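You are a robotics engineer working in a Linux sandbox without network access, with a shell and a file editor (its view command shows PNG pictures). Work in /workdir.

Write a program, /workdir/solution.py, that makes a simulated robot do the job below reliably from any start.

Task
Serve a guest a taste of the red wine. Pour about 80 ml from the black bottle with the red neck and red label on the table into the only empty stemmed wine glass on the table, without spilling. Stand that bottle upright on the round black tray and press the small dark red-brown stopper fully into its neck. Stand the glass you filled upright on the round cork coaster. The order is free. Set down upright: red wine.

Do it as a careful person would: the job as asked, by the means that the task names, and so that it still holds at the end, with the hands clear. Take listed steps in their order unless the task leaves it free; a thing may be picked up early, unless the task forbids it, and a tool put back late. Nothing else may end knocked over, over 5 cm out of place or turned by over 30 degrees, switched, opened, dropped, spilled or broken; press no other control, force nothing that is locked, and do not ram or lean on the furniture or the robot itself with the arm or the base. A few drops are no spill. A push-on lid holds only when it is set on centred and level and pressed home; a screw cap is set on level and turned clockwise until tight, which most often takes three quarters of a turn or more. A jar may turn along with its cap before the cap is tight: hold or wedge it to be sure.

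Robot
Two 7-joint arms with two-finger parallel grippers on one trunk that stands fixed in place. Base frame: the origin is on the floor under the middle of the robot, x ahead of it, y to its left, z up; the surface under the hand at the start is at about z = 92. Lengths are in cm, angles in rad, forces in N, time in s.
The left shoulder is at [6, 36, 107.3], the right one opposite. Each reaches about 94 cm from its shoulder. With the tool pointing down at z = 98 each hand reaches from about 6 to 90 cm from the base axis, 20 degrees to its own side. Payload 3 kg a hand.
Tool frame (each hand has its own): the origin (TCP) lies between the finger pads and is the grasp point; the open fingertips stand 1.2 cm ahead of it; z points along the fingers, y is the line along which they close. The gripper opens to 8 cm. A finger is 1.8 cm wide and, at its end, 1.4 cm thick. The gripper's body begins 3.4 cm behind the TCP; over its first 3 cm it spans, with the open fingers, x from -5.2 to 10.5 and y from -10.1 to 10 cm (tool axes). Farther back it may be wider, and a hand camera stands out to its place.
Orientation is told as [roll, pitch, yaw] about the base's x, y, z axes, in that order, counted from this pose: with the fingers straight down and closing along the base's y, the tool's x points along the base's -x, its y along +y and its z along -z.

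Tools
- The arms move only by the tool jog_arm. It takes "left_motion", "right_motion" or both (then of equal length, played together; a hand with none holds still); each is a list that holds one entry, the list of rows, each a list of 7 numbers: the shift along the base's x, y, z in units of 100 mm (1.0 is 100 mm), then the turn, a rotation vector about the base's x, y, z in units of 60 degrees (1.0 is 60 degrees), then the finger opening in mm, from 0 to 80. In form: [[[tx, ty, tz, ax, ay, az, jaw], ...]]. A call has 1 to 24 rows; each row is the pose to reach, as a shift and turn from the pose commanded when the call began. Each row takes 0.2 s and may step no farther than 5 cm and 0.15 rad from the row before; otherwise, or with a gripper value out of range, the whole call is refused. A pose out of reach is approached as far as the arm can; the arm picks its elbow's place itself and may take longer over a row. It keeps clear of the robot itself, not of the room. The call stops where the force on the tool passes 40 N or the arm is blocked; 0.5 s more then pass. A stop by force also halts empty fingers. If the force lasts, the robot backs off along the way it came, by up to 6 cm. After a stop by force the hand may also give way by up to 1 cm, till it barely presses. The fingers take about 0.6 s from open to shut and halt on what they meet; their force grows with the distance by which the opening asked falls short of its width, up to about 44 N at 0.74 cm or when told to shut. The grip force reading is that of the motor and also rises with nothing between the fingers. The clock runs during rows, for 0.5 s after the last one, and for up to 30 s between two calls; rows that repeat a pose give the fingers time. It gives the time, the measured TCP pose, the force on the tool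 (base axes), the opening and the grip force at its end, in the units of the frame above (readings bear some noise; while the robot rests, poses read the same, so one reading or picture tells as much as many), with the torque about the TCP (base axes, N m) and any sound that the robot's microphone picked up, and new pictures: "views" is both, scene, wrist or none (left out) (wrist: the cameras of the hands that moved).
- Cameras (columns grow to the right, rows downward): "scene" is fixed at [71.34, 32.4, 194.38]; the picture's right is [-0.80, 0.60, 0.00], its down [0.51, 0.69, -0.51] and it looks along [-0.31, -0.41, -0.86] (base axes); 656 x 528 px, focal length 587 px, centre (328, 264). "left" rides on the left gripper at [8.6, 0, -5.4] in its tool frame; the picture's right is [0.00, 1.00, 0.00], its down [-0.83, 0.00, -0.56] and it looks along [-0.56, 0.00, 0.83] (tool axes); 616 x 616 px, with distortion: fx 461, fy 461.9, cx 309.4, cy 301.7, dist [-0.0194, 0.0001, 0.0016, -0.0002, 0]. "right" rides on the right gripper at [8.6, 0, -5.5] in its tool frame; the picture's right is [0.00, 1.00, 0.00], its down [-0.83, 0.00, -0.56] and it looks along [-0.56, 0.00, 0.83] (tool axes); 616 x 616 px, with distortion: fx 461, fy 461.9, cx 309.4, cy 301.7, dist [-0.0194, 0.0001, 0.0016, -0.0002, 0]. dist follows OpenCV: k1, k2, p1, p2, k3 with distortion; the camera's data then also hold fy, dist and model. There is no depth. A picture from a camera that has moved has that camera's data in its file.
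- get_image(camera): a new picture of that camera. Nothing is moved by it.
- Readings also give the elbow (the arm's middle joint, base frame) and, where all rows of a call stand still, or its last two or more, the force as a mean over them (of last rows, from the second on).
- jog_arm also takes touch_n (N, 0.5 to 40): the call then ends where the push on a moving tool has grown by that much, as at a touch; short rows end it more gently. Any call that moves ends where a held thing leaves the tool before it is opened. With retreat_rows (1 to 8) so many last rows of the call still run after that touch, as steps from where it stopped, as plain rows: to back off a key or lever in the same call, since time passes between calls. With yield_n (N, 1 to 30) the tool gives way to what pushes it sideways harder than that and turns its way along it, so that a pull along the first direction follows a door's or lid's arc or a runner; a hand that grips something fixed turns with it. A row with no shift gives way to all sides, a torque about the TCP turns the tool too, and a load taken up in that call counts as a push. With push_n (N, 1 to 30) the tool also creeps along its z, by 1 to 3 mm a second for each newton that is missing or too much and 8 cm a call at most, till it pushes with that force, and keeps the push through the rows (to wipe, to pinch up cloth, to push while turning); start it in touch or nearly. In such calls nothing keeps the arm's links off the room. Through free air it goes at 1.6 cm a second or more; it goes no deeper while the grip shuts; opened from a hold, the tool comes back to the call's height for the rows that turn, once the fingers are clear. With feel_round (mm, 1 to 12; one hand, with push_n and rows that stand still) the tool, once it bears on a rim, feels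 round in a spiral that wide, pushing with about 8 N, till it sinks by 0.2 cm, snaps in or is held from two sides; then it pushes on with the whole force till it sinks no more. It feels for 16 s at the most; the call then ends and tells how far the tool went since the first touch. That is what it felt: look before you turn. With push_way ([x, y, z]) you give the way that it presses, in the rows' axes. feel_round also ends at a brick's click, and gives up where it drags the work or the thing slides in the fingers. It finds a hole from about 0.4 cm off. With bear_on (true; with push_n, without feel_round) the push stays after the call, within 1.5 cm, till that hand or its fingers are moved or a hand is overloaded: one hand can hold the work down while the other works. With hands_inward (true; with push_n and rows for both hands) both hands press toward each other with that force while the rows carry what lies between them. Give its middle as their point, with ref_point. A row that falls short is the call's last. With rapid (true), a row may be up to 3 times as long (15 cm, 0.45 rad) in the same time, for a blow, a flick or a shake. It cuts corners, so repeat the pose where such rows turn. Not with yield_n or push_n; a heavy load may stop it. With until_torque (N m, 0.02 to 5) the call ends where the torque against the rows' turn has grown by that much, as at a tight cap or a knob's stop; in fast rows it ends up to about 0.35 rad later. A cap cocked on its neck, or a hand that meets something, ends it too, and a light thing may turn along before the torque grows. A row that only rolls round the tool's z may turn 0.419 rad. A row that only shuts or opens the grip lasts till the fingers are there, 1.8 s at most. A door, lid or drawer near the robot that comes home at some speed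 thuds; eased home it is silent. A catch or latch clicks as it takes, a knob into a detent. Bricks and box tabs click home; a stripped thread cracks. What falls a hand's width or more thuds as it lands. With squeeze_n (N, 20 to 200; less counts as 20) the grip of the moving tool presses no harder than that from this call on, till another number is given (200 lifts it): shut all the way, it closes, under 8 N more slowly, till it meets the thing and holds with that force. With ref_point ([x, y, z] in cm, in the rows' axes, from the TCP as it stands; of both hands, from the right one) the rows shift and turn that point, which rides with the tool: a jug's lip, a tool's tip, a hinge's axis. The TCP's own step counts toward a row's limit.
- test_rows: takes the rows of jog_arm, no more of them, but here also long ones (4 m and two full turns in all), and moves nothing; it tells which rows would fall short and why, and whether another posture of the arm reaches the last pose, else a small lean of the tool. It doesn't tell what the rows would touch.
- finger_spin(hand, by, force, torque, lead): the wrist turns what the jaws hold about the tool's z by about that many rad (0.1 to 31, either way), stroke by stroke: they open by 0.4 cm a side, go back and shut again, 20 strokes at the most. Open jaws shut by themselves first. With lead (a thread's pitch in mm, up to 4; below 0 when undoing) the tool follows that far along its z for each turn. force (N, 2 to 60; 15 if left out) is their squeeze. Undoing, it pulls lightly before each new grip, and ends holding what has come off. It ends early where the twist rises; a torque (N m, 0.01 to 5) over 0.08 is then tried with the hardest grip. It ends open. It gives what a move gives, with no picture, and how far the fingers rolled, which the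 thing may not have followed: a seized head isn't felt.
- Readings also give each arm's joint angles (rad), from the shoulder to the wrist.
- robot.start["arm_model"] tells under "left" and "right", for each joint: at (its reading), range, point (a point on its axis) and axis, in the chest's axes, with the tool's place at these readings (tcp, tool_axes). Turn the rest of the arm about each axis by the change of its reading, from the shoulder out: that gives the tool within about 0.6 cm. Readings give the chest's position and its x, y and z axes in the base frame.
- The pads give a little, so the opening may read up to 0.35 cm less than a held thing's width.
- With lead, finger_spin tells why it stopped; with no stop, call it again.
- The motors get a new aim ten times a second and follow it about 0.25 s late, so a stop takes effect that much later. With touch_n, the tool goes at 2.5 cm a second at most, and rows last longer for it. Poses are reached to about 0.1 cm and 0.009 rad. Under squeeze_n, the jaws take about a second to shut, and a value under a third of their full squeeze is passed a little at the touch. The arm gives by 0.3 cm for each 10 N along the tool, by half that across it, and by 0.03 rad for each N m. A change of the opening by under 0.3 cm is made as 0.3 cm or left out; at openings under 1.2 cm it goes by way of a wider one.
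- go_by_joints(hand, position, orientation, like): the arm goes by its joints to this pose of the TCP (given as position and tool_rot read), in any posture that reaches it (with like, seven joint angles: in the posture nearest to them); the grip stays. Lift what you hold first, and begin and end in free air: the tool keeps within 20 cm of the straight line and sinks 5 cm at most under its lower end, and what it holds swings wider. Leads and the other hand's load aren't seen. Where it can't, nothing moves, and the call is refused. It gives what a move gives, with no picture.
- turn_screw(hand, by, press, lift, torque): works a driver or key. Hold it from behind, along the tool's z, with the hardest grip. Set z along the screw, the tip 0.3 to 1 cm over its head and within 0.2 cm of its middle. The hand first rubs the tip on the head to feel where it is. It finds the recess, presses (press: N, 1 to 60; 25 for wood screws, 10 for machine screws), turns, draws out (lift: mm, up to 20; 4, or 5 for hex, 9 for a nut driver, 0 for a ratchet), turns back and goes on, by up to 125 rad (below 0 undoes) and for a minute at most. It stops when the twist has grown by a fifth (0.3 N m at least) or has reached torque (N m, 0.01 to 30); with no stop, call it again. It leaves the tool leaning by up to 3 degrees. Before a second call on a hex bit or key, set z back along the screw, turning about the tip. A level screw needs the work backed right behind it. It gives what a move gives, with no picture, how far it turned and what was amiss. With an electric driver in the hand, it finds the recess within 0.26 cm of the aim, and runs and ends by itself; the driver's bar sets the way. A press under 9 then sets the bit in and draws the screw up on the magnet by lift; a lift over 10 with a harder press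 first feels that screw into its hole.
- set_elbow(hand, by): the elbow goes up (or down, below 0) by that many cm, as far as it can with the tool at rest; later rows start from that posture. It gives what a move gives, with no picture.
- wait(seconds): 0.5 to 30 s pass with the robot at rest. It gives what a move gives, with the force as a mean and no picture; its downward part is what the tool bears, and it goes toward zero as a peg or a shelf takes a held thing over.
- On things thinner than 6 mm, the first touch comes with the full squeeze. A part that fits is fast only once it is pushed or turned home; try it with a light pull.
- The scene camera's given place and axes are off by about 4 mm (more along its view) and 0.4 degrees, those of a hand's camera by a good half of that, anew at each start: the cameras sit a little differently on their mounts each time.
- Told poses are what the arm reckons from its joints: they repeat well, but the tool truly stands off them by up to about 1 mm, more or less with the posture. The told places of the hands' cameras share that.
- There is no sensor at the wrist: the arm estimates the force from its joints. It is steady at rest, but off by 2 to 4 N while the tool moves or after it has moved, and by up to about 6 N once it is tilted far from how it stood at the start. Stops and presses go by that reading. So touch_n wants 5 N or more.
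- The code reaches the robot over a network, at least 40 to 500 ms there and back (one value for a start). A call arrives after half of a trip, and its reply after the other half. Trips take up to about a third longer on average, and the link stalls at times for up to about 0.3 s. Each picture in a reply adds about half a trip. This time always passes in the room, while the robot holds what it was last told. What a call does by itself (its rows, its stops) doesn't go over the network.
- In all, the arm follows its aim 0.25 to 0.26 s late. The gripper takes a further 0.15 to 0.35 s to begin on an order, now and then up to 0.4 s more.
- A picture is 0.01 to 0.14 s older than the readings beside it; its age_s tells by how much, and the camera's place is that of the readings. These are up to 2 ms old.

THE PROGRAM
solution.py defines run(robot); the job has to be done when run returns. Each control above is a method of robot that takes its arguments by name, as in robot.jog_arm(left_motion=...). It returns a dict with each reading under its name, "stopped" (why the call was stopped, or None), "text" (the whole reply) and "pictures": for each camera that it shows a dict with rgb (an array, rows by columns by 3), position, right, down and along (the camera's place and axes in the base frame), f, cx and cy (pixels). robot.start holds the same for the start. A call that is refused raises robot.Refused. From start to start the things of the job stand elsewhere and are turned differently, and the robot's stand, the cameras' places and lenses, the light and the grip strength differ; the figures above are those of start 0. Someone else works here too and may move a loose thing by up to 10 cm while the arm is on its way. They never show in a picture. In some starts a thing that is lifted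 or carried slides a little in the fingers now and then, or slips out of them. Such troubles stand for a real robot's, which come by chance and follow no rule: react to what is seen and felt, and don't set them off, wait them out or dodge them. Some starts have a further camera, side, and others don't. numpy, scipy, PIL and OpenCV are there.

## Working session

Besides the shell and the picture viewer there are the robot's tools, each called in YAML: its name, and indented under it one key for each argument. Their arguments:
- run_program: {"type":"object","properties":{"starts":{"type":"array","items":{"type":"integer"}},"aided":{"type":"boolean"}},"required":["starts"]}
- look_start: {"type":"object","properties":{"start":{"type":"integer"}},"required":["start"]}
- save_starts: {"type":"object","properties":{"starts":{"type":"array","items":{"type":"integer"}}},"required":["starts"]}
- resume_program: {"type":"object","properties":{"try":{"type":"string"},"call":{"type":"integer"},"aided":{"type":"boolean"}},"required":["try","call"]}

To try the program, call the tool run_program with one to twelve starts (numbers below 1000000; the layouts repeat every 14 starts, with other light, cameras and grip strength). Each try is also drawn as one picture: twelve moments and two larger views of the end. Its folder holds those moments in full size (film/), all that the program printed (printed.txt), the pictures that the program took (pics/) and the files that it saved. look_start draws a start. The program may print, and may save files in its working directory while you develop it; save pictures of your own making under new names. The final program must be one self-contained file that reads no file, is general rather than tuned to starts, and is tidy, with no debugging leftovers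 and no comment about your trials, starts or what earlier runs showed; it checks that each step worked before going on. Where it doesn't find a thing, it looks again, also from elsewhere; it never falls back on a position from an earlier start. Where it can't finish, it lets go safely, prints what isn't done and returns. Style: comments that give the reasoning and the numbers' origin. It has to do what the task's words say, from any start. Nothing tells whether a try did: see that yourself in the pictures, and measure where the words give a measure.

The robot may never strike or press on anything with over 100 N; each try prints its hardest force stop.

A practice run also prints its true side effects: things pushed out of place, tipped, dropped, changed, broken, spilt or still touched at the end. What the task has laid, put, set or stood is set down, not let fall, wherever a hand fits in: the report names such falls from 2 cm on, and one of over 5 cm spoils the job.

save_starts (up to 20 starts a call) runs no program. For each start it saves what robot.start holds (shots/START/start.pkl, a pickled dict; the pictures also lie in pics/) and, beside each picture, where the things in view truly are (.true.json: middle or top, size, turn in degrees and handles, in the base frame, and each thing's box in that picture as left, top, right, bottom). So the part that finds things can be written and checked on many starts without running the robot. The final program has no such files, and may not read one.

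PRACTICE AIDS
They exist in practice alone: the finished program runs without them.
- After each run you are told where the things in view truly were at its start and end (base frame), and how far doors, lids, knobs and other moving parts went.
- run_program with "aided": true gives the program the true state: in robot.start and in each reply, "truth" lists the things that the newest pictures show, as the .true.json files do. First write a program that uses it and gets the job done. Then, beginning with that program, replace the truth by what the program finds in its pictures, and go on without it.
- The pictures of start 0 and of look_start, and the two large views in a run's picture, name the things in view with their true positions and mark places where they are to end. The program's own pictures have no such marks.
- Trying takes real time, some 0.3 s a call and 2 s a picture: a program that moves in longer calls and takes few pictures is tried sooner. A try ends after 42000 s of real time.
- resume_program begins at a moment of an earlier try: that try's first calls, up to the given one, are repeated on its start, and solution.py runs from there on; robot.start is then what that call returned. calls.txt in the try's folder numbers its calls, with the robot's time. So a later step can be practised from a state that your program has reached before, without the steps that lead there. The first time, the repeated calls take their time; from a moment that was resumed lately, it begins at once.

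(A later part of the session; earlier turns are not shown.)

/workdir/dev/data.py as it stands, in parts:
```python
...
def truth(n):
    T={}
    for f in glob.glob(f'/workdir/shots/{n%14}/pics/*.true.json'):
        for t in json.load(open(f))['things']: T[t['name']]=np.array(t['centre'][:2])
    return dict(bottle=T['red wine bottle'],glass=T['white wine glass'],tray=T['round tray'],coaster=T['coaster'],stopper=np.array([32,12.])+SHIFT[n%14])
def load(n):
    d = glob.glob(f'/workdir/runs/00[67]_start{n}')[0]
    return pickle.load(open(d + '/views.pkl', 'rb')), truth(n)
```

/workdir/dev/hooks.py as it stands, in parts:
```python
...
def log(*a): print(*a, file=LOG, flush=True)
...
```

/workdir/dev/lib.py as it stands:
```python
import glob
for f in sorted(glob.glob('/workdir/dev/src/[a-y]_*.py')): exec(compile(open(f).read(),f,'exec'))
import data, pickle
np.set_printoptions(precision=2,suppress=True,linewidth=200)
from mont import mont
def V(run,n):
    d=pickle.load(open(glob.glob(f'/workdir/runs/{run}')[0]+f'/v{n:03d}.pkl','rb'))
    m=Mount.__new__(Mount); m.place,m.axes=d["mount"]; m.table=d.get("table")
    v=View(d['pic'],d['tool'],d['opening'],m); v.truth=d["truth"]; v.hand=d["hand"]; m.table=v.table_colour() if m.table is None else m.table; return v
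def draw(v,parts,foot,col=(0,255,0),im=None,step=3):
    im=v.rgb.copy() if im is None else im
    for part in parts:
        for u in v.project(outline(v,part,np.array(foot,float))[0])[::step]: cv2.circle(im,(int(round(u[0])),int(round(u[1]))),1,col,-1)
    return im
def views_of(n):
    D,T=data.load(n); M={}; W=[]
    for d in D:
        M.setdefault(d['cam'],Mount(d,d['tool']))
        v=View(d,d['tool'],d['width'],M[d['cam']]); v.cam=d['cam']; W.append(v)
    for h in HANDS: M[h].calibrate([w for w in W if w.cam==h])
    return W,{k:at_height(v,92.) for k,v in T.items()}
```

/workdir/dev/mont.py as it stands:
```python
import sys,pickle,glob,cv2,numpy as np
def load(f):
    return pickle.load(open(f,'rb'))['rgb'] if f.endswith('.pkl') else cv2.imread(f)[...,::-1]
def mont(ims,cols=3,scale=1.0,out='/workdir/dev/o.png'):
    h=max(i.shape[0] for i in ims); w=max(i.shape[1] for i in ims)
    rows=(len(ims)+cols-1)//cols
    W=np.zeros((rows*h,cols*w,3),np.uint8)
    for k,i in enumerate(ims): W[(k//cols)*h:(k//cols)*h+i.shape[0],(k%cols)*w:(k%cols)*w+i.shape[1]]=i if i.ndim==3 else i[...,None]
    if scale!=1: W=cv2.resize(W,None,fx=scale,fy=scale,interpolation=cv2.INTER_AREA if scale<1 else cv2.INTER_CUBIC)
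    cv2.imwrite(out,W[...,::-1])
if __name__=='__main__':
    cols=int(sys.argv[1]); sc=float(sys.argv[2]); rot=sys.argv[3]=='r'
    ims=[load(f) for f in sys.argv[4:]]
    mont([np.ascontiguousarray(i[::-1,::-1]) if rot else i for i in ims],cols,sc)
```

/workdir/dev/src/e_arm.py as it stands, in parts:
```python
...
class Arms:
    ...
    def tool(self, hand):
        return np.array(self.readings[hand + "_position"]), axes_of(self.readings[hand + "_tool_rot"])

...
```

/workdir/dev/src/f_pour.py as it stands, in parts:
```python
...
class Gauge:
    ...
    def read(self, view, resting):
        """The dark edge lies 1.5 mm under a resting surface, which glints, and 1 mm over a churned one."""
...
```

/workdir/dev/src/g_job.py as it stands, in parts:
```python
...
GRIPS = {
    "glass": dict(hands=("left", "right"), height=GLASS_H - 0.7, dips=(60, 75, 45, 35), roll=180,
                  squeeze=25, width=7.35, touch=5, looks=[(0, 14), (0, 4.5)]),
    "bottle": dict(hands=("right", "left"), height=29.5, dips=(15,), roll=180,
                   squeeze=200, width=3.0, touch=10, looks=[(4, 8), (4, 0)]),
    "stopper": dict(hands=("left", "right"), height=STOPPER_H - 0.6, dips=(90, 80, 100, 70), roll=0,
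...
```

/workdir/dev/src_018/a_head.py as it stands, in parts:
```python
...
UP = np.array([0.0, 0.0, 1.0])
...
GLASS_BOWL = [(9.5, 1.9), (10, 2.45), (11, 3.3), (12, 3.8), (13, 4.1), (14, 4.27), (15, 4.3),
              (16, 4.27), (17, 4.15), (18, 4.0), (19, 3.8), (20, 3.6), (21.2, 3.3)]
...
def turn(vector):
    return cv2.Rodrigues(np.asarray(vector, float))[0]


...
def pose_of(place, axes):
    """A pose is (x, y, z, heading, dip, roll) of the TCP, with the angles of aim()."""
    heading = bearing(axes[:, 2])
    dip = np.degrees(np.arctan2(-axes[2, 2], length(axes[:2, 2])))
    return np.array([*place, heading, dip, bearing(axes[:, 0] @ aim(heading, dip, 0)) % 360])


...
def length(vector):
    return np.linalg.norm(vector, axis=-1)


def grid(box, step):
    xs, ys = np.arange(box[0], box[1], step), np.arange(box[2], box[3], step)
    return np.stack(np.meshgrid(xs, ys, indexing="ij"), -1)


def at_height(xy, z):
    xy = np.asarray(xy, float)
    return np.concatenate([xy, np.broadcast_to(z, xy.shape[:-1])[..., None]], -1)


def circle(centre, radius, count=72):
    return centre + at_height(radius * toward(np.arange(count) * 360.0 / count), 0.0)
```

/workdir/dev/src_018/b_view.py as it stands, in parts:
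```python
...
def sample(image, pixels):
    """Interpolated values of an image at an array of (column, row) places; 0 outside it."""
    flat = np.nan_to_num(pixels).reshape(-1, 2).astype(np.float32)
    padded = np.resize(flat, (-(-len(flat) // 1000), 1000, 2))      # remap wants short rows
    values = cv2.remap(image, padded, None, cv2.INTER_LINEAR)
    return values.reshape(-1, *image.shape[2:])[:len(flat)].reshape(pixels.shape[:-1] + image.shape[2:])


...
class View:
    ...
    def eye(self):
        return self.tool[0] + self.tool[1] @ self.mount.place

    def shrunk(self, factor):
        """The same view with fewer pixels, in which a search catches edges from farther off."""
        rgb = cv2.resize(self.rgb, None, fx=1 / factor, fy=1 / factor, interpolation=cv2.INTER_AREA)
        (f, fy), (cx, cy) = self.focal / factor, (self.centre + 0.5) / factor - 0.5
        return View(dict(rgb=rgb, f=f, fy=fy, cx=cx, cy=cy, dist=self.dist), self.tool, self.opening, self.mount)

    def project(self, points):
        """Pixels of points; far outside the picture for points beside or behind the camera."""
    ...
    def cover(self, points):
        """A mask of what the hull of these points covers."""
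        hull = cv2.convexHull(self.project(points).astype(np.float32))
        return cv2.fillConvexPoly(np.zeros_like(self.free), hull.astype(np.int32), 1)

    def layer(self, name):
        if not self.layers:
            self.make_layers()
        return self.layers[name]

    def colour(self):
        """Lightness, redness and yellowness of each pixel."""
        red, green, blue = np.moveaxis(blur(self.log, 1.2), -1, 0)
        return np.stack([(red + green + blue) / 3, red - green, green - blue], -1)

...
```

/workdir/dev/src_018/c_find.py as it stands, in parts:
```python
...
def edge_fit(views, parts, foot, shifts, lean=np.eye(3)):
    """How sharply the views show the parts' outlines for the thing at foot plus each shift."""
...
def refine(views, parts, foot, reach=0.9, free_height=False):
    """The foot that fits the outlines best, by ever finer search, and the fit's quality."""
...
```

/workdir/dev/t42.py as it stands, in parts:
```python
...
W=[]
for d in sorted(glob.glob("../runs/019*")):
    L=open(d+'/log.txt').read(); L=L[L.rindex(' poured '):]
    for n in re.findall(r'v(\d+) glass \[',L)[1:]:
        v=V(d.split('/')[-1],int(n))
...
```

```bash
cd /workdir/dev && cat > t43.py <<'EOF'
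import pickle,glob,numpy as np,sys
np.set_printoptions(precision=1,suppress=True)
for d in sorted(glob.glob('../runs/'+sys.argv[1])):
    last={}; out=[]; touched=set()
    for f in sorted(glob.glob(d+'/v*.pkl')):
        p=pickle.load(open(f,'rb'))
        for k,t in p.get('truth',{}).items():
            if k in last and np.linalg.norm(t[:2]-last[k][:2])>1.5 and abs(t[2]-92)<.2 and abs(last[k][2]-92)<.2: out.append(f"{f[-8:-4]} {k} {last[k][:2]}->{t[:2]}")
            if k in ('tray','coaster') and k in last and np.linalg.norm(t[:2]-last[k][:2])>.4: out.append(f"{f[-8:-4]} {k} {last[k][:2]}->{t[:2]}")
            last[k]=t
    print(d[8:],out)
EOF
timeout 550 python3 t43.py '01[5-9]*' | grep -v '\[\]'; ls ../runs | wc -l
```

```text
016_start13 ['v018 tray [53.2  8. ]->[50.1 13.5]', 'v018 tray [53.2  8. ]->[50.1 13.5]', 'v019 tray [50.1 13.5]->[47.9 17.7]', 'v019 tray [50.1 13.5]->[47.9 17.7]', 'v020 tray [47.9 17.7]->[45.9 21.6]', 'v020 tray [47.9 17.7]->[45.9 21.6]']
86
```

```bash
cd /workdir/dev && sed -n 1,40p data.py; grep -E 'v01[5-9]|v020|TROUBLE' ../runs/016_start13/log.txt | cut -c1-150; ls ../runs/019_start1 | head -20; head -c 1500 ../runs/019_start1/calls.txt
```

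```text
import pickle, glob, numpy as np, json, os
SHIFT={0:(0,0),1:(0,0),2:(0,5),3:(0,5),4:(0,0),5:(0,5),6:(0,0),7:(0,-5),8:(0,0),9:(0,10),10:(0,0),11:(5,0),12:(0,5),13:(0,0)}
def truth(n):
    T={}
    for f in glob.glob(f'/workdir/shots/{n%14}/pics/*.true.json'):
        for t in json.load(open(f))['things']: T[t['name']]=np.array(t['centre'][:2])
    return dict(bottle=T['red wine bottle'],glass=T['white wine glass'],tray=T['round tray'],coaster=T['coaster'],stopper=np.array([32,12.])+SHIFT[n%14])
def load(n):
    d = glob.glob(f'/workdir/runs/00[67]_start{n}')[0]
    return pickle.load(open(d + '/views.pkl', 'rb')), truth(n)
   v015 bottle [ 79.34 -29.61  92.  ] score 0.113  err [-0.16  0.39  0.  ] 0.0
   v016 bottle [ 79.36 -29.7   92.  ] score 0.217  err [-0.14  0.3   0.  ] 0.0
   v017 tray [53.18  7.84 92.  ] score 0.446  err [-0.02 -0.16  0.  ] 0.0
   v018 tray [50.07 13.33 92.  ] score 0.432  err [-0.03 -0.17  0.  ] 0.0
   v019 tray [47.93 17.59 92.  ] score 0.434  err [ 0.03 -0.11  0.  ] 0.0
   v020 tray [45.86 21.54 92.  ] score 0.218  err [-0.04 -0.06  0.  ] 0.0
TROUBLE something is in the way under the bottle
calls.txt
film
film.png
log.txt
pics
printed.txt
solution.py
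v000.pkl
v001.pkl
v002.pkl
v003.pkl
v004.pkl
v005.pkl
v006.pkl
v007.pkl
v008.pkl
v009.pkl
v010.pkl
v011.pkl
v012.pkl
1 5.2 s go_by_joints
2 5.3 s get_image
3 10.4 s go_by_joints
4 10.5 s get_image
5 11.9 s go_by_joints
6 11.9 s get_image
7 14.6 s go_by_joints
8 16.2 s go_by_joints
9 16.3 s get_image
10 17.9 s go_by_joints
11 17.9 s get_image
12 35.4 s go_by_joints
13 36.5 s wait
14 36.6 s get_image
15 38.7 s jog_arm
16 39.7 s wait
17 39.8 s get_image
18 41.8 s jog_arm
19 42.9 s wait
20 42.9 s get_image
21 46.1 s jog_arm
22 47.5 s jog_arm
23 49.5 s jog_arm
24 49.5 s get_image
25 51.4 s jog_arm
26 51.5 s get_image
27 52.4 s jog_arm
28 53.4 s wait
29 53.5 s get_image
30 56.2 s jog_arm
31 57.2 s wait
32 57.3 s get_image
33 61.2 s jog_arm
34 62.3 s wait
35 63.6 s jog_arm
36 66.0 s jog_arm
37 68.3 s go_by_joints
38 69.4 s wait
39 69.5 s get_image
40 70.3 s get_image
41 74.2 s go_by_joints
42 75.3 s wait
43 75.3 s get_image
44 78.1 s jog_arm
45 79.1 s wait
46 79.2 s get_image
47 81.1 s jog_arm
48 82.1 s wait
49 82.2 s get_image
50 83.4 s jog_arm
51 84.5 s wait
52 84.5 s get_image
53 87.5 s jog_arm
54 89.3 s jog_arm
55 91.3 s jog_arm
56 91.3 s get_image
57 93.3 s jog_arm
58 93.4 s get_image
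59 94.4 s jog_arm
60 95.4 s wait
61 95.5 s get_image
62 98.1 s jog_arm
63 99.2 s wait
64 99.2 s get_image
65 102.9 s jog_arm
66 104.0 s wait
67 105.7 s jog_arm
68 107.1 s jog_arm
69 108.9 s jog_arm
70 109.0 s get_image
71 109.5 s get_image
72 111.0 s go_by_joints
73 113.6 s jog_arm
74 113.8 s get_image
75 114.8 s get_image
76 115.8 s jog_arm
77 118.8 s jog_arm
78 120.3 s jog_arm
79 123.2 s go_by_joints
80 125.8 
```

```bash
cd /workdir/dev && awk '/v016 bottle/,/TROUBLE/' ../runs/016_start13/log.txt | cut -c1-220; grep -h -B3 'TROUBLE the bottle slid' ../runs/01[78]*/log.txt | cut -c1-200
```

```text
   v016 bottle [ 79.36 -29.7   92.  ] score 0.217  err [-0.14  0.3   0.  ] 0.0
 108.4 jog_ r [ 79.41 -29.71 121.5 ] q[ 0.3  0.4  0.   1.5 -1.4  1.2 -1.3] F[ 6. -1.  1.] w7.99 {'touch_n': 7}   
 110.7 jog_ r [ 79.36 -29.64 121.49] q[ 0.3  0.4  0.   1.5 -1.4  1.2 -1.3] F[ 7. -1.  1.] w3.0 {'squeeze_n': 200}   
 112.9 jog_ r [ 79.49 -29.79 125.25] q[ 0.3  0.4  0.   1.5 -1.4  1.2 -1.4] F[  6.  -4. -10.] w2.81    
 117.6 jog_ r [ 61.87  -7.91 125.73] q[ 0.4 -0.1  0.2  2.  -1.5  1.  -1.3] F[ 7. -2. -8.] w2.71    
   v017 tray [53.18  7.84 92.  ] score 0.446  err [-0.02 -0.16  0.  ] 0.0
 122.3 jog_ r [ 52.26   1.8  125.57] q[ 0.5 -0.2  0.3  2.1 -1.5  0.9 -1.3] F[ 6. -4. -6.] w2.74    
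   v018 tray [50.07 13.33 92.  ] score 0.432  err [-0.03 -0.17  0.  ] 0.0
 126.0 jog_ r [ 49.14   7.3  125.48] q[ 0.6 -0.1  0.4  2.1 -1.4  1.  -1.3] F[ 6. -4. -5.] w2.77    
   v019 tray [47.93 17.59 92.  ] score 0.434  err [ 0.03 -0.11  0.  ] 0.0
 130.2 jog_ r [ 47.04  11.67 125.62] q[ 0.6 -0.   0.5  2.  -1.4  1.1 -1.3] F[ 2. -2. -2.] w2.77    
   v020 tray [45.86 21.54 92.  ] score 0.218  err [-0.04 -0.06  0.  ] 0.0
 134.1 jog_ r [ 47.03  11.65 125.62] q[ 0.6 -0.   0.5  2.  -1.4  1.1 -1.3] F[ 4. -1. -0.] w2.77 {'touch_n': 10} stopped in row 5 (right hand): the force on the tool changed by as much as was asked; the commanded pose now
TROUBLE something is in the way under the bottle
  70.2 jog_ r [ 71.53  -8.   121.47] q[ 0.4  0.1  0.1  1.9 -1.7  0.6 -1.2] F[-2. -1. -1.] w2.98 {'squeeze_n': 200}   
  72.4 jog_ r [ 71.54  -8.07 126.25] q[ 0.4  0.1  0.1  1.8 -1.6  0.6 -1.4] F[-3. -2.  2.] w2.72    
   v012 sag [4.3] score 0.473 
TROUBLE the bottle slid 4.3 cm through the fingers
--
 371.1 jog_ r [ 51.5   -4.04 121.9 ] q[ 0.7 -0.3 -0.   2.4 -1.8  0.6 -1.2] F[-1. -1.  0.] w2.92 {'squeeze_n': 200}   
 372.6 jog_ r [ 51.6   -4.14 123.95] q[ 0.7 -0.4 -0.   2.3 -1.7  0.6 -1.2] F[ -1.  -2. -11.] w2.92    
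   v057 sag [3.88] score 0.353 
TROUBLE the bottle slid 3.9 cm through the fingers
--
 483.6 jog_ r [ 51.79  -4.08 121.85] q[ 0.6 -0.3  0.   2.4 -1.8  0.6 -1.1] F[-2. -0.  1.] w2.92 {'squeeze_n': 200}   
 485.4 jog_ r [ 51.89  -4.02 124.03] q[ 0.6 -0.4  0.   2.3 -1.7  0.6 -1.2] F[  0.  -1. -10.] w2.92    
   v076 sag [3.25] score 0.354 
TROUBLE the bottle slid 3.3 cm through the fingers
--
 600.7 jog_ r [ 52.06  -4.07 121.92] q[ 0.7 -0.3  0.1  2.3 -1.6  0.9 -1.2] F[-1.  0.  1.] w3.0 {'squeeze_n': 200}   
 602.3 jog_ r [ 52.07  -4.06 124.32] q[ 0.7 -0.3  0.1  2.3 -1.5  0.9 -1.2] F[ 1. -0.  7.] w2.82    
   v096 sag [2.76] score 0.295 
TROUBLE the bottle slid 2.8 cm through the fingers
--
 367.1 jog_ r [ 56.85   4.23 121.91] q[ 0.7 -0.1  0.   2.1 -1.8  0.6 -1.2] F[3. 1. 1.] w2.96 {'squeeze_n': 200}   
 368.7 jog_ r [ 56.98   4.16 123.96] q[ 0.7 -0.1  0.1  2.1 -1.7  0.6 -1.2] F[  3.   2. -12.] w2.96    
   v055 sag [3.53] score 0.331 
TROUBLE the bottle slid 3.5 cm through the fingers
--
 338.2 jog_ r [ 50.66   8.34 121.87] q[ 0.8 -0.1  0.1  2.1 -1.8  0.6 -1.1] F[-1. -2.  1.] w2.93 {'squeeze_n': 200}   
 339.8 jog_ r [ 50.67   8.37 123.98] q[ 0.8 -0.1  0.1  2.1 -1.7  0.6 -1.2] F[ -2.  -2. -10.] w2.93    
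   v054 sag [4.09] score 0.333 
TROUBLE the bottle slid 4.1 cm through the fingers
```

```bash
cd /workdir/dev && cat > t44.py <<'EOF'
import pickle,glob,numpy as np,sys,data
np.set_printoptions(precision=1,suppress=True)
S=set()
for d in sorted(glob.glob('../runs/'+sys.argv[1])):
    fs=sorted(glob.glob(d+'/v*.pkl'))
    if len(fs)<7: continue
    n=int(d.split('start')[1]); T=data.truth(n); t=pickle.load(open(fs[6],'rb')).get('truth',{}); S.add(n)
    o=[(k,T[k],t[k][:2]) for k in t if np.linalg.norm(T[k]-t[k][:2])>.5]
    if o: print(d,o)
print(sorted(S))
EOF
python3 t44.py '01[0-9]*'
```

```text
[0, 1, 2, 3, 4, 5, 6, 7, 8, 9, 10, 11, 12, 13, 14, 15, 16, 17, 19, 20, 21, 22, 23, 25, 26]
```

```bash
cd /workdir/dev && for d in ../runs/019_start{1,2,3,7,12}; do echo $d; awk '/STEP deliver/,0' $d/log.txt | grep -E 'coaster|sag' | cut -c1-110; done; cat > t45.py <<'EOF'
from lib import *
mont([V(r,n).rgb for r,ns in (('019_start1',(77,78,79,80)),('019_start12',(79,80,81,82))) for n in ns],4,.7)
EOF
python3 t45.py
```

```text
../runs/019_start1
   v077 sag [-0.67] score 0.321 
   v078 sag [-0.18] score 0.348 
   v079 coaster [ 32.7  -33.71  92.  ] score 0.516  err [-0.1  -0.01  0.  ] 0.0
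   v080 coaster [ 20.27 -22.69  92.  ] score 0.004 NOT FOUND err [-12.53  11.01   0.  ] 0.0
TROUBLE the left camera can't be brought over the coaster
   v085 coaster [ 32.48 -33.92  92.  ] score 0.196  err [-0.32 -0.22  0.  ] 0.0
   v091 sag [0.03] score 0.606 
   v092 sag [0.03] score 0.606 
   v096 coaster [ 32.81 -33.33  92.  ] score 0.381  err [0.01 0.37 0.  ] 0.0
../runs/019_start2
   v059 sag [-0.46] score 0.320 
   v060 sag [-0.81] score 0.323 
   v061 coaster [31.43 -9.26 92.  ] score 0.512  err [-0.07  0.14  0.  ] 0.0
   v062 coaster [31.54 -9.33 92.  ] score 0.014 NOT FOUND err [0.04 0.07 0.  ] 0.0
   v063 coaster [31.3  -9.69 92.  ] score 0.336  err [-0.2  -0.29  0.  ] 0.0
   v068 sag [0.03] score 0.572 
   v069 sag [0.03] score 0.570 
   v073 coaster [31.34 -9.72 92.  ] score 0.317  err [-0.16 -0.32  0.  ] 0.0
../runs/019_start3
   v153 coaster [ 31.77 -30.02  92.  ] score 0.327  err [-0.23 -0.32  0.  ] 0.0
   v157 sag [0.38] score 0.454 
   v158 sag [0.1] score 0.467 
   v159 coaster [ 32.05 -29.8   92.  ] score 0.491  err [ 0.05 -0.1   0.  ] 0.0
   v160 coaster [ 18.69 -18.86  92.  ] score 0.006 NOT FOUND err [-13.31  10.84   0.  ] 0.0
   v161 coaster [ 32.07 -29.39  92.  ] score 0.385  err [0.07 0.31 0.  ] 0.0
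   v166 sag [0.03] score 0.551 
   v167 sag [0.03] score 0.552 
   v171 coaster [ 31.86 -29.5   92.  ] score 0.304  err [-0.14  0.2   0.  ] 0.0
../runs/019_start7
   v263 sag [-0.18] score 0.419 
   v264 sag [-0.39] score 0.431 
   v265 coaster [ 36.91 -27.67  92.  ] score 0.476  err [-0.19 -0.07  0.  ] 0.0
   v266 coaster [ 49.42 -31.96  92.  ] score 0.009 NOT FOUND err [12.32 -4.36  0.  ] 0.0
   v267 coaster [ 36.99 -27.61  92.  ] score 0.380  err [-0.11 -0.01  0.  ] 0.0
   v272 sag [0.1] score 0.580 
   v273 sag [0.1] score 0.579 
   v277 coaster [ 37.29 -27.32  92.  ] score 0.369  err [0.19 0.28 0.  ] 0.0
../runs/019_start12
   v079 sag [-0.25] score 0.396 
   v080 sag [-0.39] score 0.366 
   v081 coaster [ 28.11 -17.74  92.  ] score 0.519  err [ 0.01 -0.14  0.  ] 0.0
   v082 coaster [ 28.04 -17.74  92.  ] score 0.012 NOT FOUND err [-0.06 -0.14  0.  ] 0.0
   v083 coaster [ 28.18 -17.39  92.  ] score 0.328  err [0.08 0.21 0.  ] 0.0
   v088 coaster [ 28.29 -17.42  92.  ] score 0.146  err [0.19 0.18 0.  ] 0.0
   v094 sag [-0.11] score 0.519 
   v095 sag [-0.11] score 0.522 
   v099 coaster [ 28.17 -17.73  92.  ] score 0.325  err [ 0.07 -0.13  0.  ] 0.0
```

View /workdir/dev/o.png

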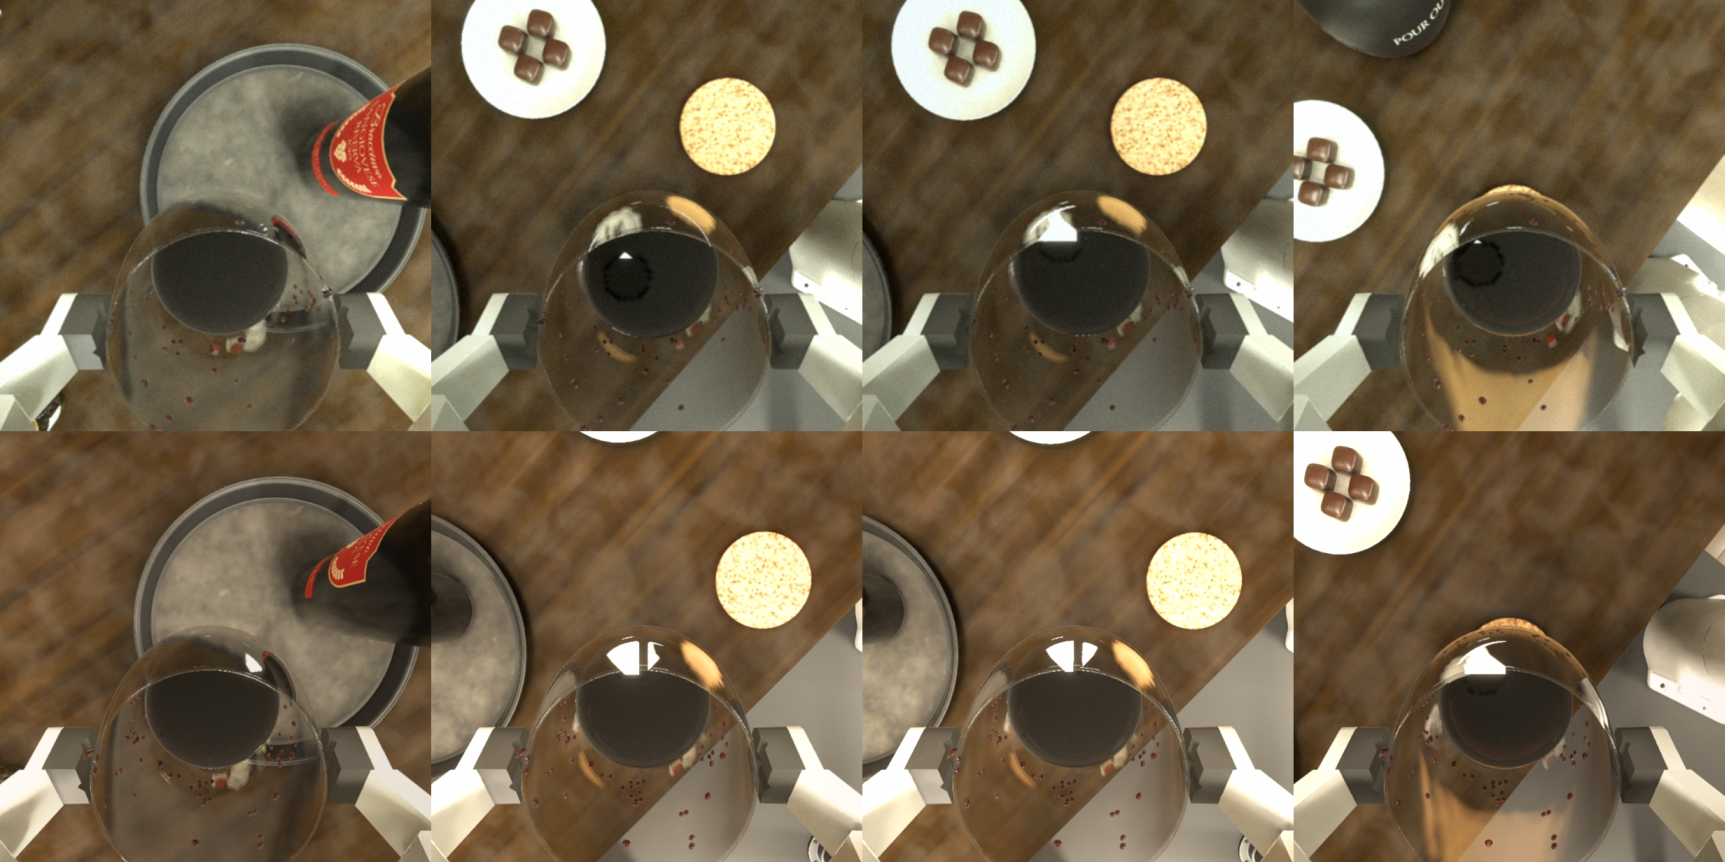

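```bash
cd /workdir/dev && cat > t46.py <<'EOF'
from lib import *
import re
W=[];S=[]
for d in sorted(glob.glob("../runs/019*")):
    L=open(d+'/log.txt').read(); L=L[L.rindex(' poured '):]
    for n in re.findall(r'v(\d+) sag \[',L):
        v=V(d.split('/')[-1],int(n))
        if v.opening>6: S.append(v)
    for n in re.findall(r'v(\d+) glass \[',L)[1:]:
        v=V(d.split('/')[-1],int(n))
        if sample(v.free,v.project(v.truth['glass'][:3]+21*UP)[None])[0]>.5: W.append(v)
sags = np.arange(-2, 5.1, 0.07)
for parts in ([[(21.2, 3.25)], GLASS_BOWL],[[(21.2, 3.25)], GLASS_BOWL,[(12.4,3.8)]],[[(21.2, 3.25)], GLASS_BOWL,[(12.4,3.9)]]):
  for f,a in ((1,.15),(2,.15),(2,.3),(3,.3)):
    R=[]
    for v in S:
        true=v.tool[0][2]-GRIPS['glass']['height']-v.truth['glass'][2]
        aside = at_height(grid((-a, a+.01, -a, a+.01), 0.15).reshape(-1, 1, 2), 0.0)
        fit = edge_fit([v.shrunk(f)], parts, v.tool[0] - GRIPS['glass']['height'] * UP,(aside - sags[:, None] * UP).reshape(-1, 3)).reshape(-1,len(sags)).max(0)
        R.append([sags[fit.argmax()]-true,fit[np.abs(sags-true)>1].max()/fit[np.abs(sags-true)<=1].max()])
    R=np.array(R); print(len(parts),f,a,R[:,0],R[:,1].max().round(2))
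  E=np.array([[length(refine([v],parts,v.truth['glass'][:3]+[.2,.2,0],.5)[0]-v.truth['glass'][:3]),v.tool[0][2]] for v in W])
  print(np.sort(E[:,0])[-5:],np.sort(E[E[:,1]<120,0]))
EOF
python3 t46.py
```

```text
2 1 0.15 [-0.17 -0.11 -0.27 -0.25 -0.52 -0.11 -0.44 -0.18 -0.28 -0.91] 0.89
2 2 0.15 [-0.17 -0.18 -0.27 -0.11 -0.24 -0.11 -0.23 -0.67 -0.35  5.04] 1.01
2 2 0.3 [-0.17 -0.18 -0.27 -0.11 -0.24 -0.11 -0.23 -0.67  4.9   5.04] 1.06
2 3 0.3 [-0.17 -0.11 -0.13 -0.18 -0.24 -0.11 -0.72  0.03  4.34  5.04] 1.21
[0.34 0.35 0.41 0.45 0.52] [0.02 0.03 0.08 0.09 0.12 0.13 0.15 0.16 0.18 0.24]
3 1 0.15 [-0.17 -0.18  0.15 -0.11 -0.52 -0.6   0.4   0.45 -0.28 -0.21] 0.9
3 2 0.15 [-0.17 -0.18  0.78 -0.11 -0.38 -0.6   0.47  0.59  0.42 -0.07] 0.98
3 2 0.3 [-0.17 -0.18  0.78 -0.11 -0.38 -0.6   0.47  0.59  0.42 -0.07] 0.98
3 3 0.3 [ 0.11 -0.11  0.85 -0.11 -0.24 -0.18  0.68  0.66  0.7  -0.07] 0.98
[0.28 0.29 0.31 0.35 0.43] [0.01 0.02 0.03 0.04 0.06 0.08 0.1  0.17 0.19 0.27]
3 1 0.15 [ 0.18 -0.11  0.92  0.38 -0.24 -0.53  1.17  1.5   0.7   0.49] 1.09
3 2 0.15 [-0.1  -0.11  0.92 -0.11 -0.24 -0.11  1.31  1.43  0.77  0.28] 1.07
3 2 0.3 [-0.1  -0.11  0.92 -0.11 -0.24 -0.11  1.31  1.43  0.77  0.28] 1.07
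3 3 0.3 [ 0.67 -0.11  0.92 -0.11 -0.17 -0.11  1.66  1.57  1.19  0.35] 1.06
[0.44 0.46 0.48 0.5  0.59] [0.02 0.03 0.13 0.13 0.15 0.15 0.18 0.21 0.22 0.24]
```

```bash
cd /workdir/dev && cat > t47.py <<'EOF'
from lib import *
ims=[]
for n in (67,68,69,70,71,72):
    v=V('018_start14',n); t=v.truth['stopper']; u=v.project(t[:3]+1.5*UP).astype(int); print(n,t,pose_of(*v.tool),u)
    if not(50<u[0]<566 and 50<u[1]<566): continue
    c=lambda a:cv2.resize(a[u[1]-50:u[1]+50,u[0]-50:u[0]+50],None,fx=3.5,fy=3.5,interpolation=cv2.INTER_CUBIC)
    col=v.colour()-v.mount.table
    ims+=[c(v.rgb),c((v.layer('maroon')*255).astype(np.uint8)),c((v.layer('bright')*255).astype(np.uint8)),c(np.clip(128+col[...,0]*120,0,255).astype(np.uint8)),c(np.clip(128+col[...,2]*400,0,255).astype(np.uint8))]
mont(ims,5)
EOF
python3 t47.py
```

```text
67 [31.9 12.  96.5  0. ] [ 56.36   1.9  140.02 -19.61  53.85 180.16] [298 594]
68 [33.9 12.  91.2 67. ] [ 35.02  11.96 138.02   5.41  89.84  45.  ] [301  83]
69 [33.9 12.  91.2 67. ] [ 33.28  11.86 114.83 179.07  89.63 218.66] [318 174]
70 [33.9 12.  91.2 67. ] [ 33.28  12.24 101.63   5.41  89.84  45.  ] [312 296]
71 [33.9 12.  91.2 67. ] [ 48.09  18.33 139.96   0.37  70.   180.31] [359 352]
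72 [33.9 12.  91.2 67. ] [ 48.03 -27.54 139.99   0.09  70.12 180.  ] [  4 347]
```

View /workdir/dev/o.png

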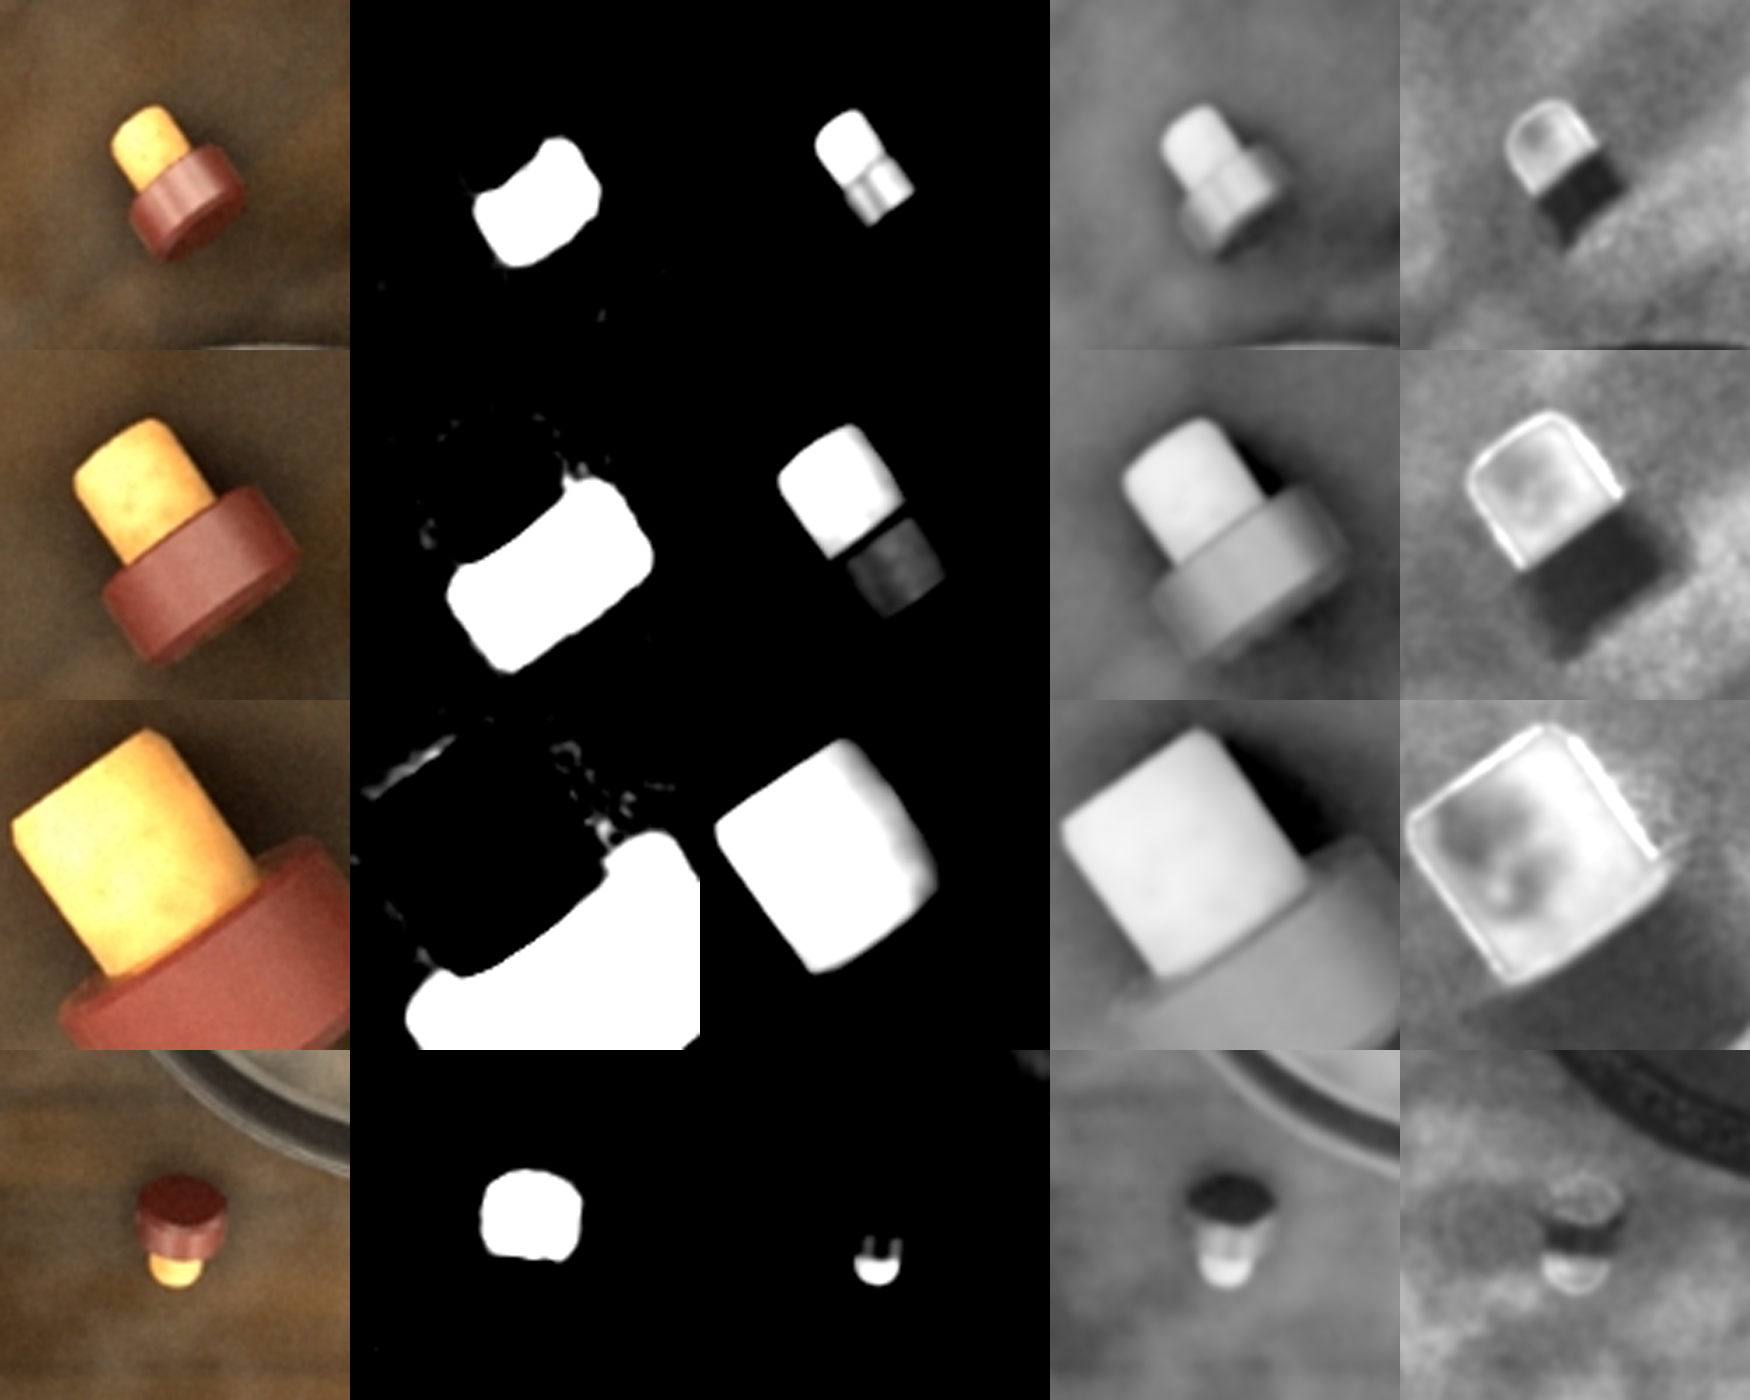

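```bash
cd /workdir/dev && python3 - <<'EOF'
import json,glob
for f in glob.glob('../shots/1/pics/*.true.json'):
    for t in json.load(open(f))['things']:
        if t['name'] in('red wine stopper','red wine bottle'): print(t)
EOF
cat > t48.py <<'EOF'
from lib import *
from scipy.optimize import minimize
W=[V('018_start14',n) for n in (68,69,70)]
def masks(v,c,tau,a,P):
    pl,hd,r0,r1=P
    lean=turn([0,0,np.radians(a)])@turn([0,np.radians(tau),0])
    R=lambda prof: np.vstack([circle((h-pl)*UP,r) for h,r in prof])@lean.T+c
    return v.cover(R([(pl,r0),(pl+hd-.15,r1),(pl+hd,r1-.15)])),v.cover(R([(0,.77),(.2,.92),(pl,.92)]))
def cost(x):
    e=0
    for k,v in enumerate(W[1:]):
        h,p=masks(v,np.array([x[0]+k*x[9],x[1]+k*x[10],x[2]]),x[3]*30,x[4]*30,x[5:9]); p=p*(1-h)
        m=v.layer('maroon'); b=v.layer('bright')*(1-m); w=cv2.dilate(np.maximum(h,p),np.ones((21,21)))
        e+=((np.abs(m-h)+np.abs(b-p))*w).sum()/h.sum()
    return e
print(pose_of(*W[1].tool),W[1].axes)
best=None
for a in (30,-30):
  x=np.array([33.9,12,93.5,67/30,a/30,2,1.3,1.55,1.65,0,0])
  for it in range(3):
    r=minimize(cost,x,method='Nelder-Mead',options=dict(initial_simplex=np.vstack([x,x+np.eye(11)*.3/(1+it)]),maxfev=700)); x=r.x
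  print(r.fun,x,x[3:5]*30)
EOF
python3 t48.py; grep -E 'proud|pushed|snap' ../runs/019_start2/log.txt | cut -c1-250;  awk '/STEP deliver/,0' ../runs/019_start2/log.txt | grep bottle | cut -c1-100
```

```text
{'name': 'red wine bottle', 'centre': [69.3, -14.4, 108.6], 'size': [7.6, 7.6, 33.3], 'yaw': 117.0, 'tilt': 0, 'foot_top_z': [92.0, 125.3], 'box': [182, 259, 243, 366]}
{'name': 'red wine stopper', 'centre': [32.0, 12.0, 93.7], 'size': [3.2, 3.2, 3.4], 'yaw': -90.0, 'tilt': 0, 'foot_top_z': [92.0, 95.4], 'box': [419, 292, 434, 308]}
{'name': 'red wine bottle', 'centre': [69.3, -14.4, 108.6], 'size': [7.6, 7.6, 33.3], 'yaw': 117.0, 'tilt': 0, 'foot_top_z': [92.0, 125.3], 'box': [336, 272, 423, 541]}
{'name': 'red wine stopper', 'centre': [32.0, 12.0, 93.7], 'size': [3.2, 3.2, 3.4], 'yaw': -90.0, 'tilt': 0, 'foot_top_z': [92.0, 95.4]}
{'name': 'red wine bottle', 'centre': [69.3, -14.4, 108.6], 'size': [7.6, 7.6, 33.3], 'yaw': 117.0, 'tilt': 0, 'foot_top_z': [92.0, 125.3], 'box': [-9, 264, 117, 457]}
{'name': 'red wine stopper', 'centre': [32.0, 12.0, 93.7], 'size': [3.2, 3.2, 3.4], 'yaw': -90.0, 'tilt': 0, 'foot_top_z': [92.0, 95.4]}
[ 33.28  11.86 114.83 179.07  89.63 218.66] [[ 0.64  0.77 -0.  ]
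 [ 0.64 -0.53  0.56]
 [ 0.43 -0.36 -0.83]]
0.3888920843601227 [33.95 11.99 93.52  2.18  0.02  1.83  1.55  1.71  1.61  0.11 -0.01] [65.51  0.6 ]
0.37876689434051514 [33.97 11.95 93.34  2.21 -0.02  1.8   1.61  1.69  1.64  0.15 -0.03] [66.16 -0.45]
 298.0 jog_ l [ 52.28   6.49 126.73] q[0.5 0.1 0.  1.4 0.  1.8 0.2] F[-1.  0. 29.] w3.19 {'push_n': 30}   [('heard', 'snap')]
   v055 pushed [1.03 1.73] score 1.000 
   v055 proud [0.06] score 0.000 
   v065 bottle [52.11  6.58 92.4 ] score 0.158  err [-0.09  0.08  0.  ] 0.0
   v066 bottle [52.15  6.52 92.4 ] score 0.172  err [-0.05  0.02  0.  ] 0.0
   v067 bottle [52.13  6.47 92.4 ] score 0.155  err [-0.07 -0.03  0.  ] 0.0
   v072 bottle [53.33 12.62 92.4 ] score 0.308  err [ 0.03 -0.18  0.  ] 0.0
```

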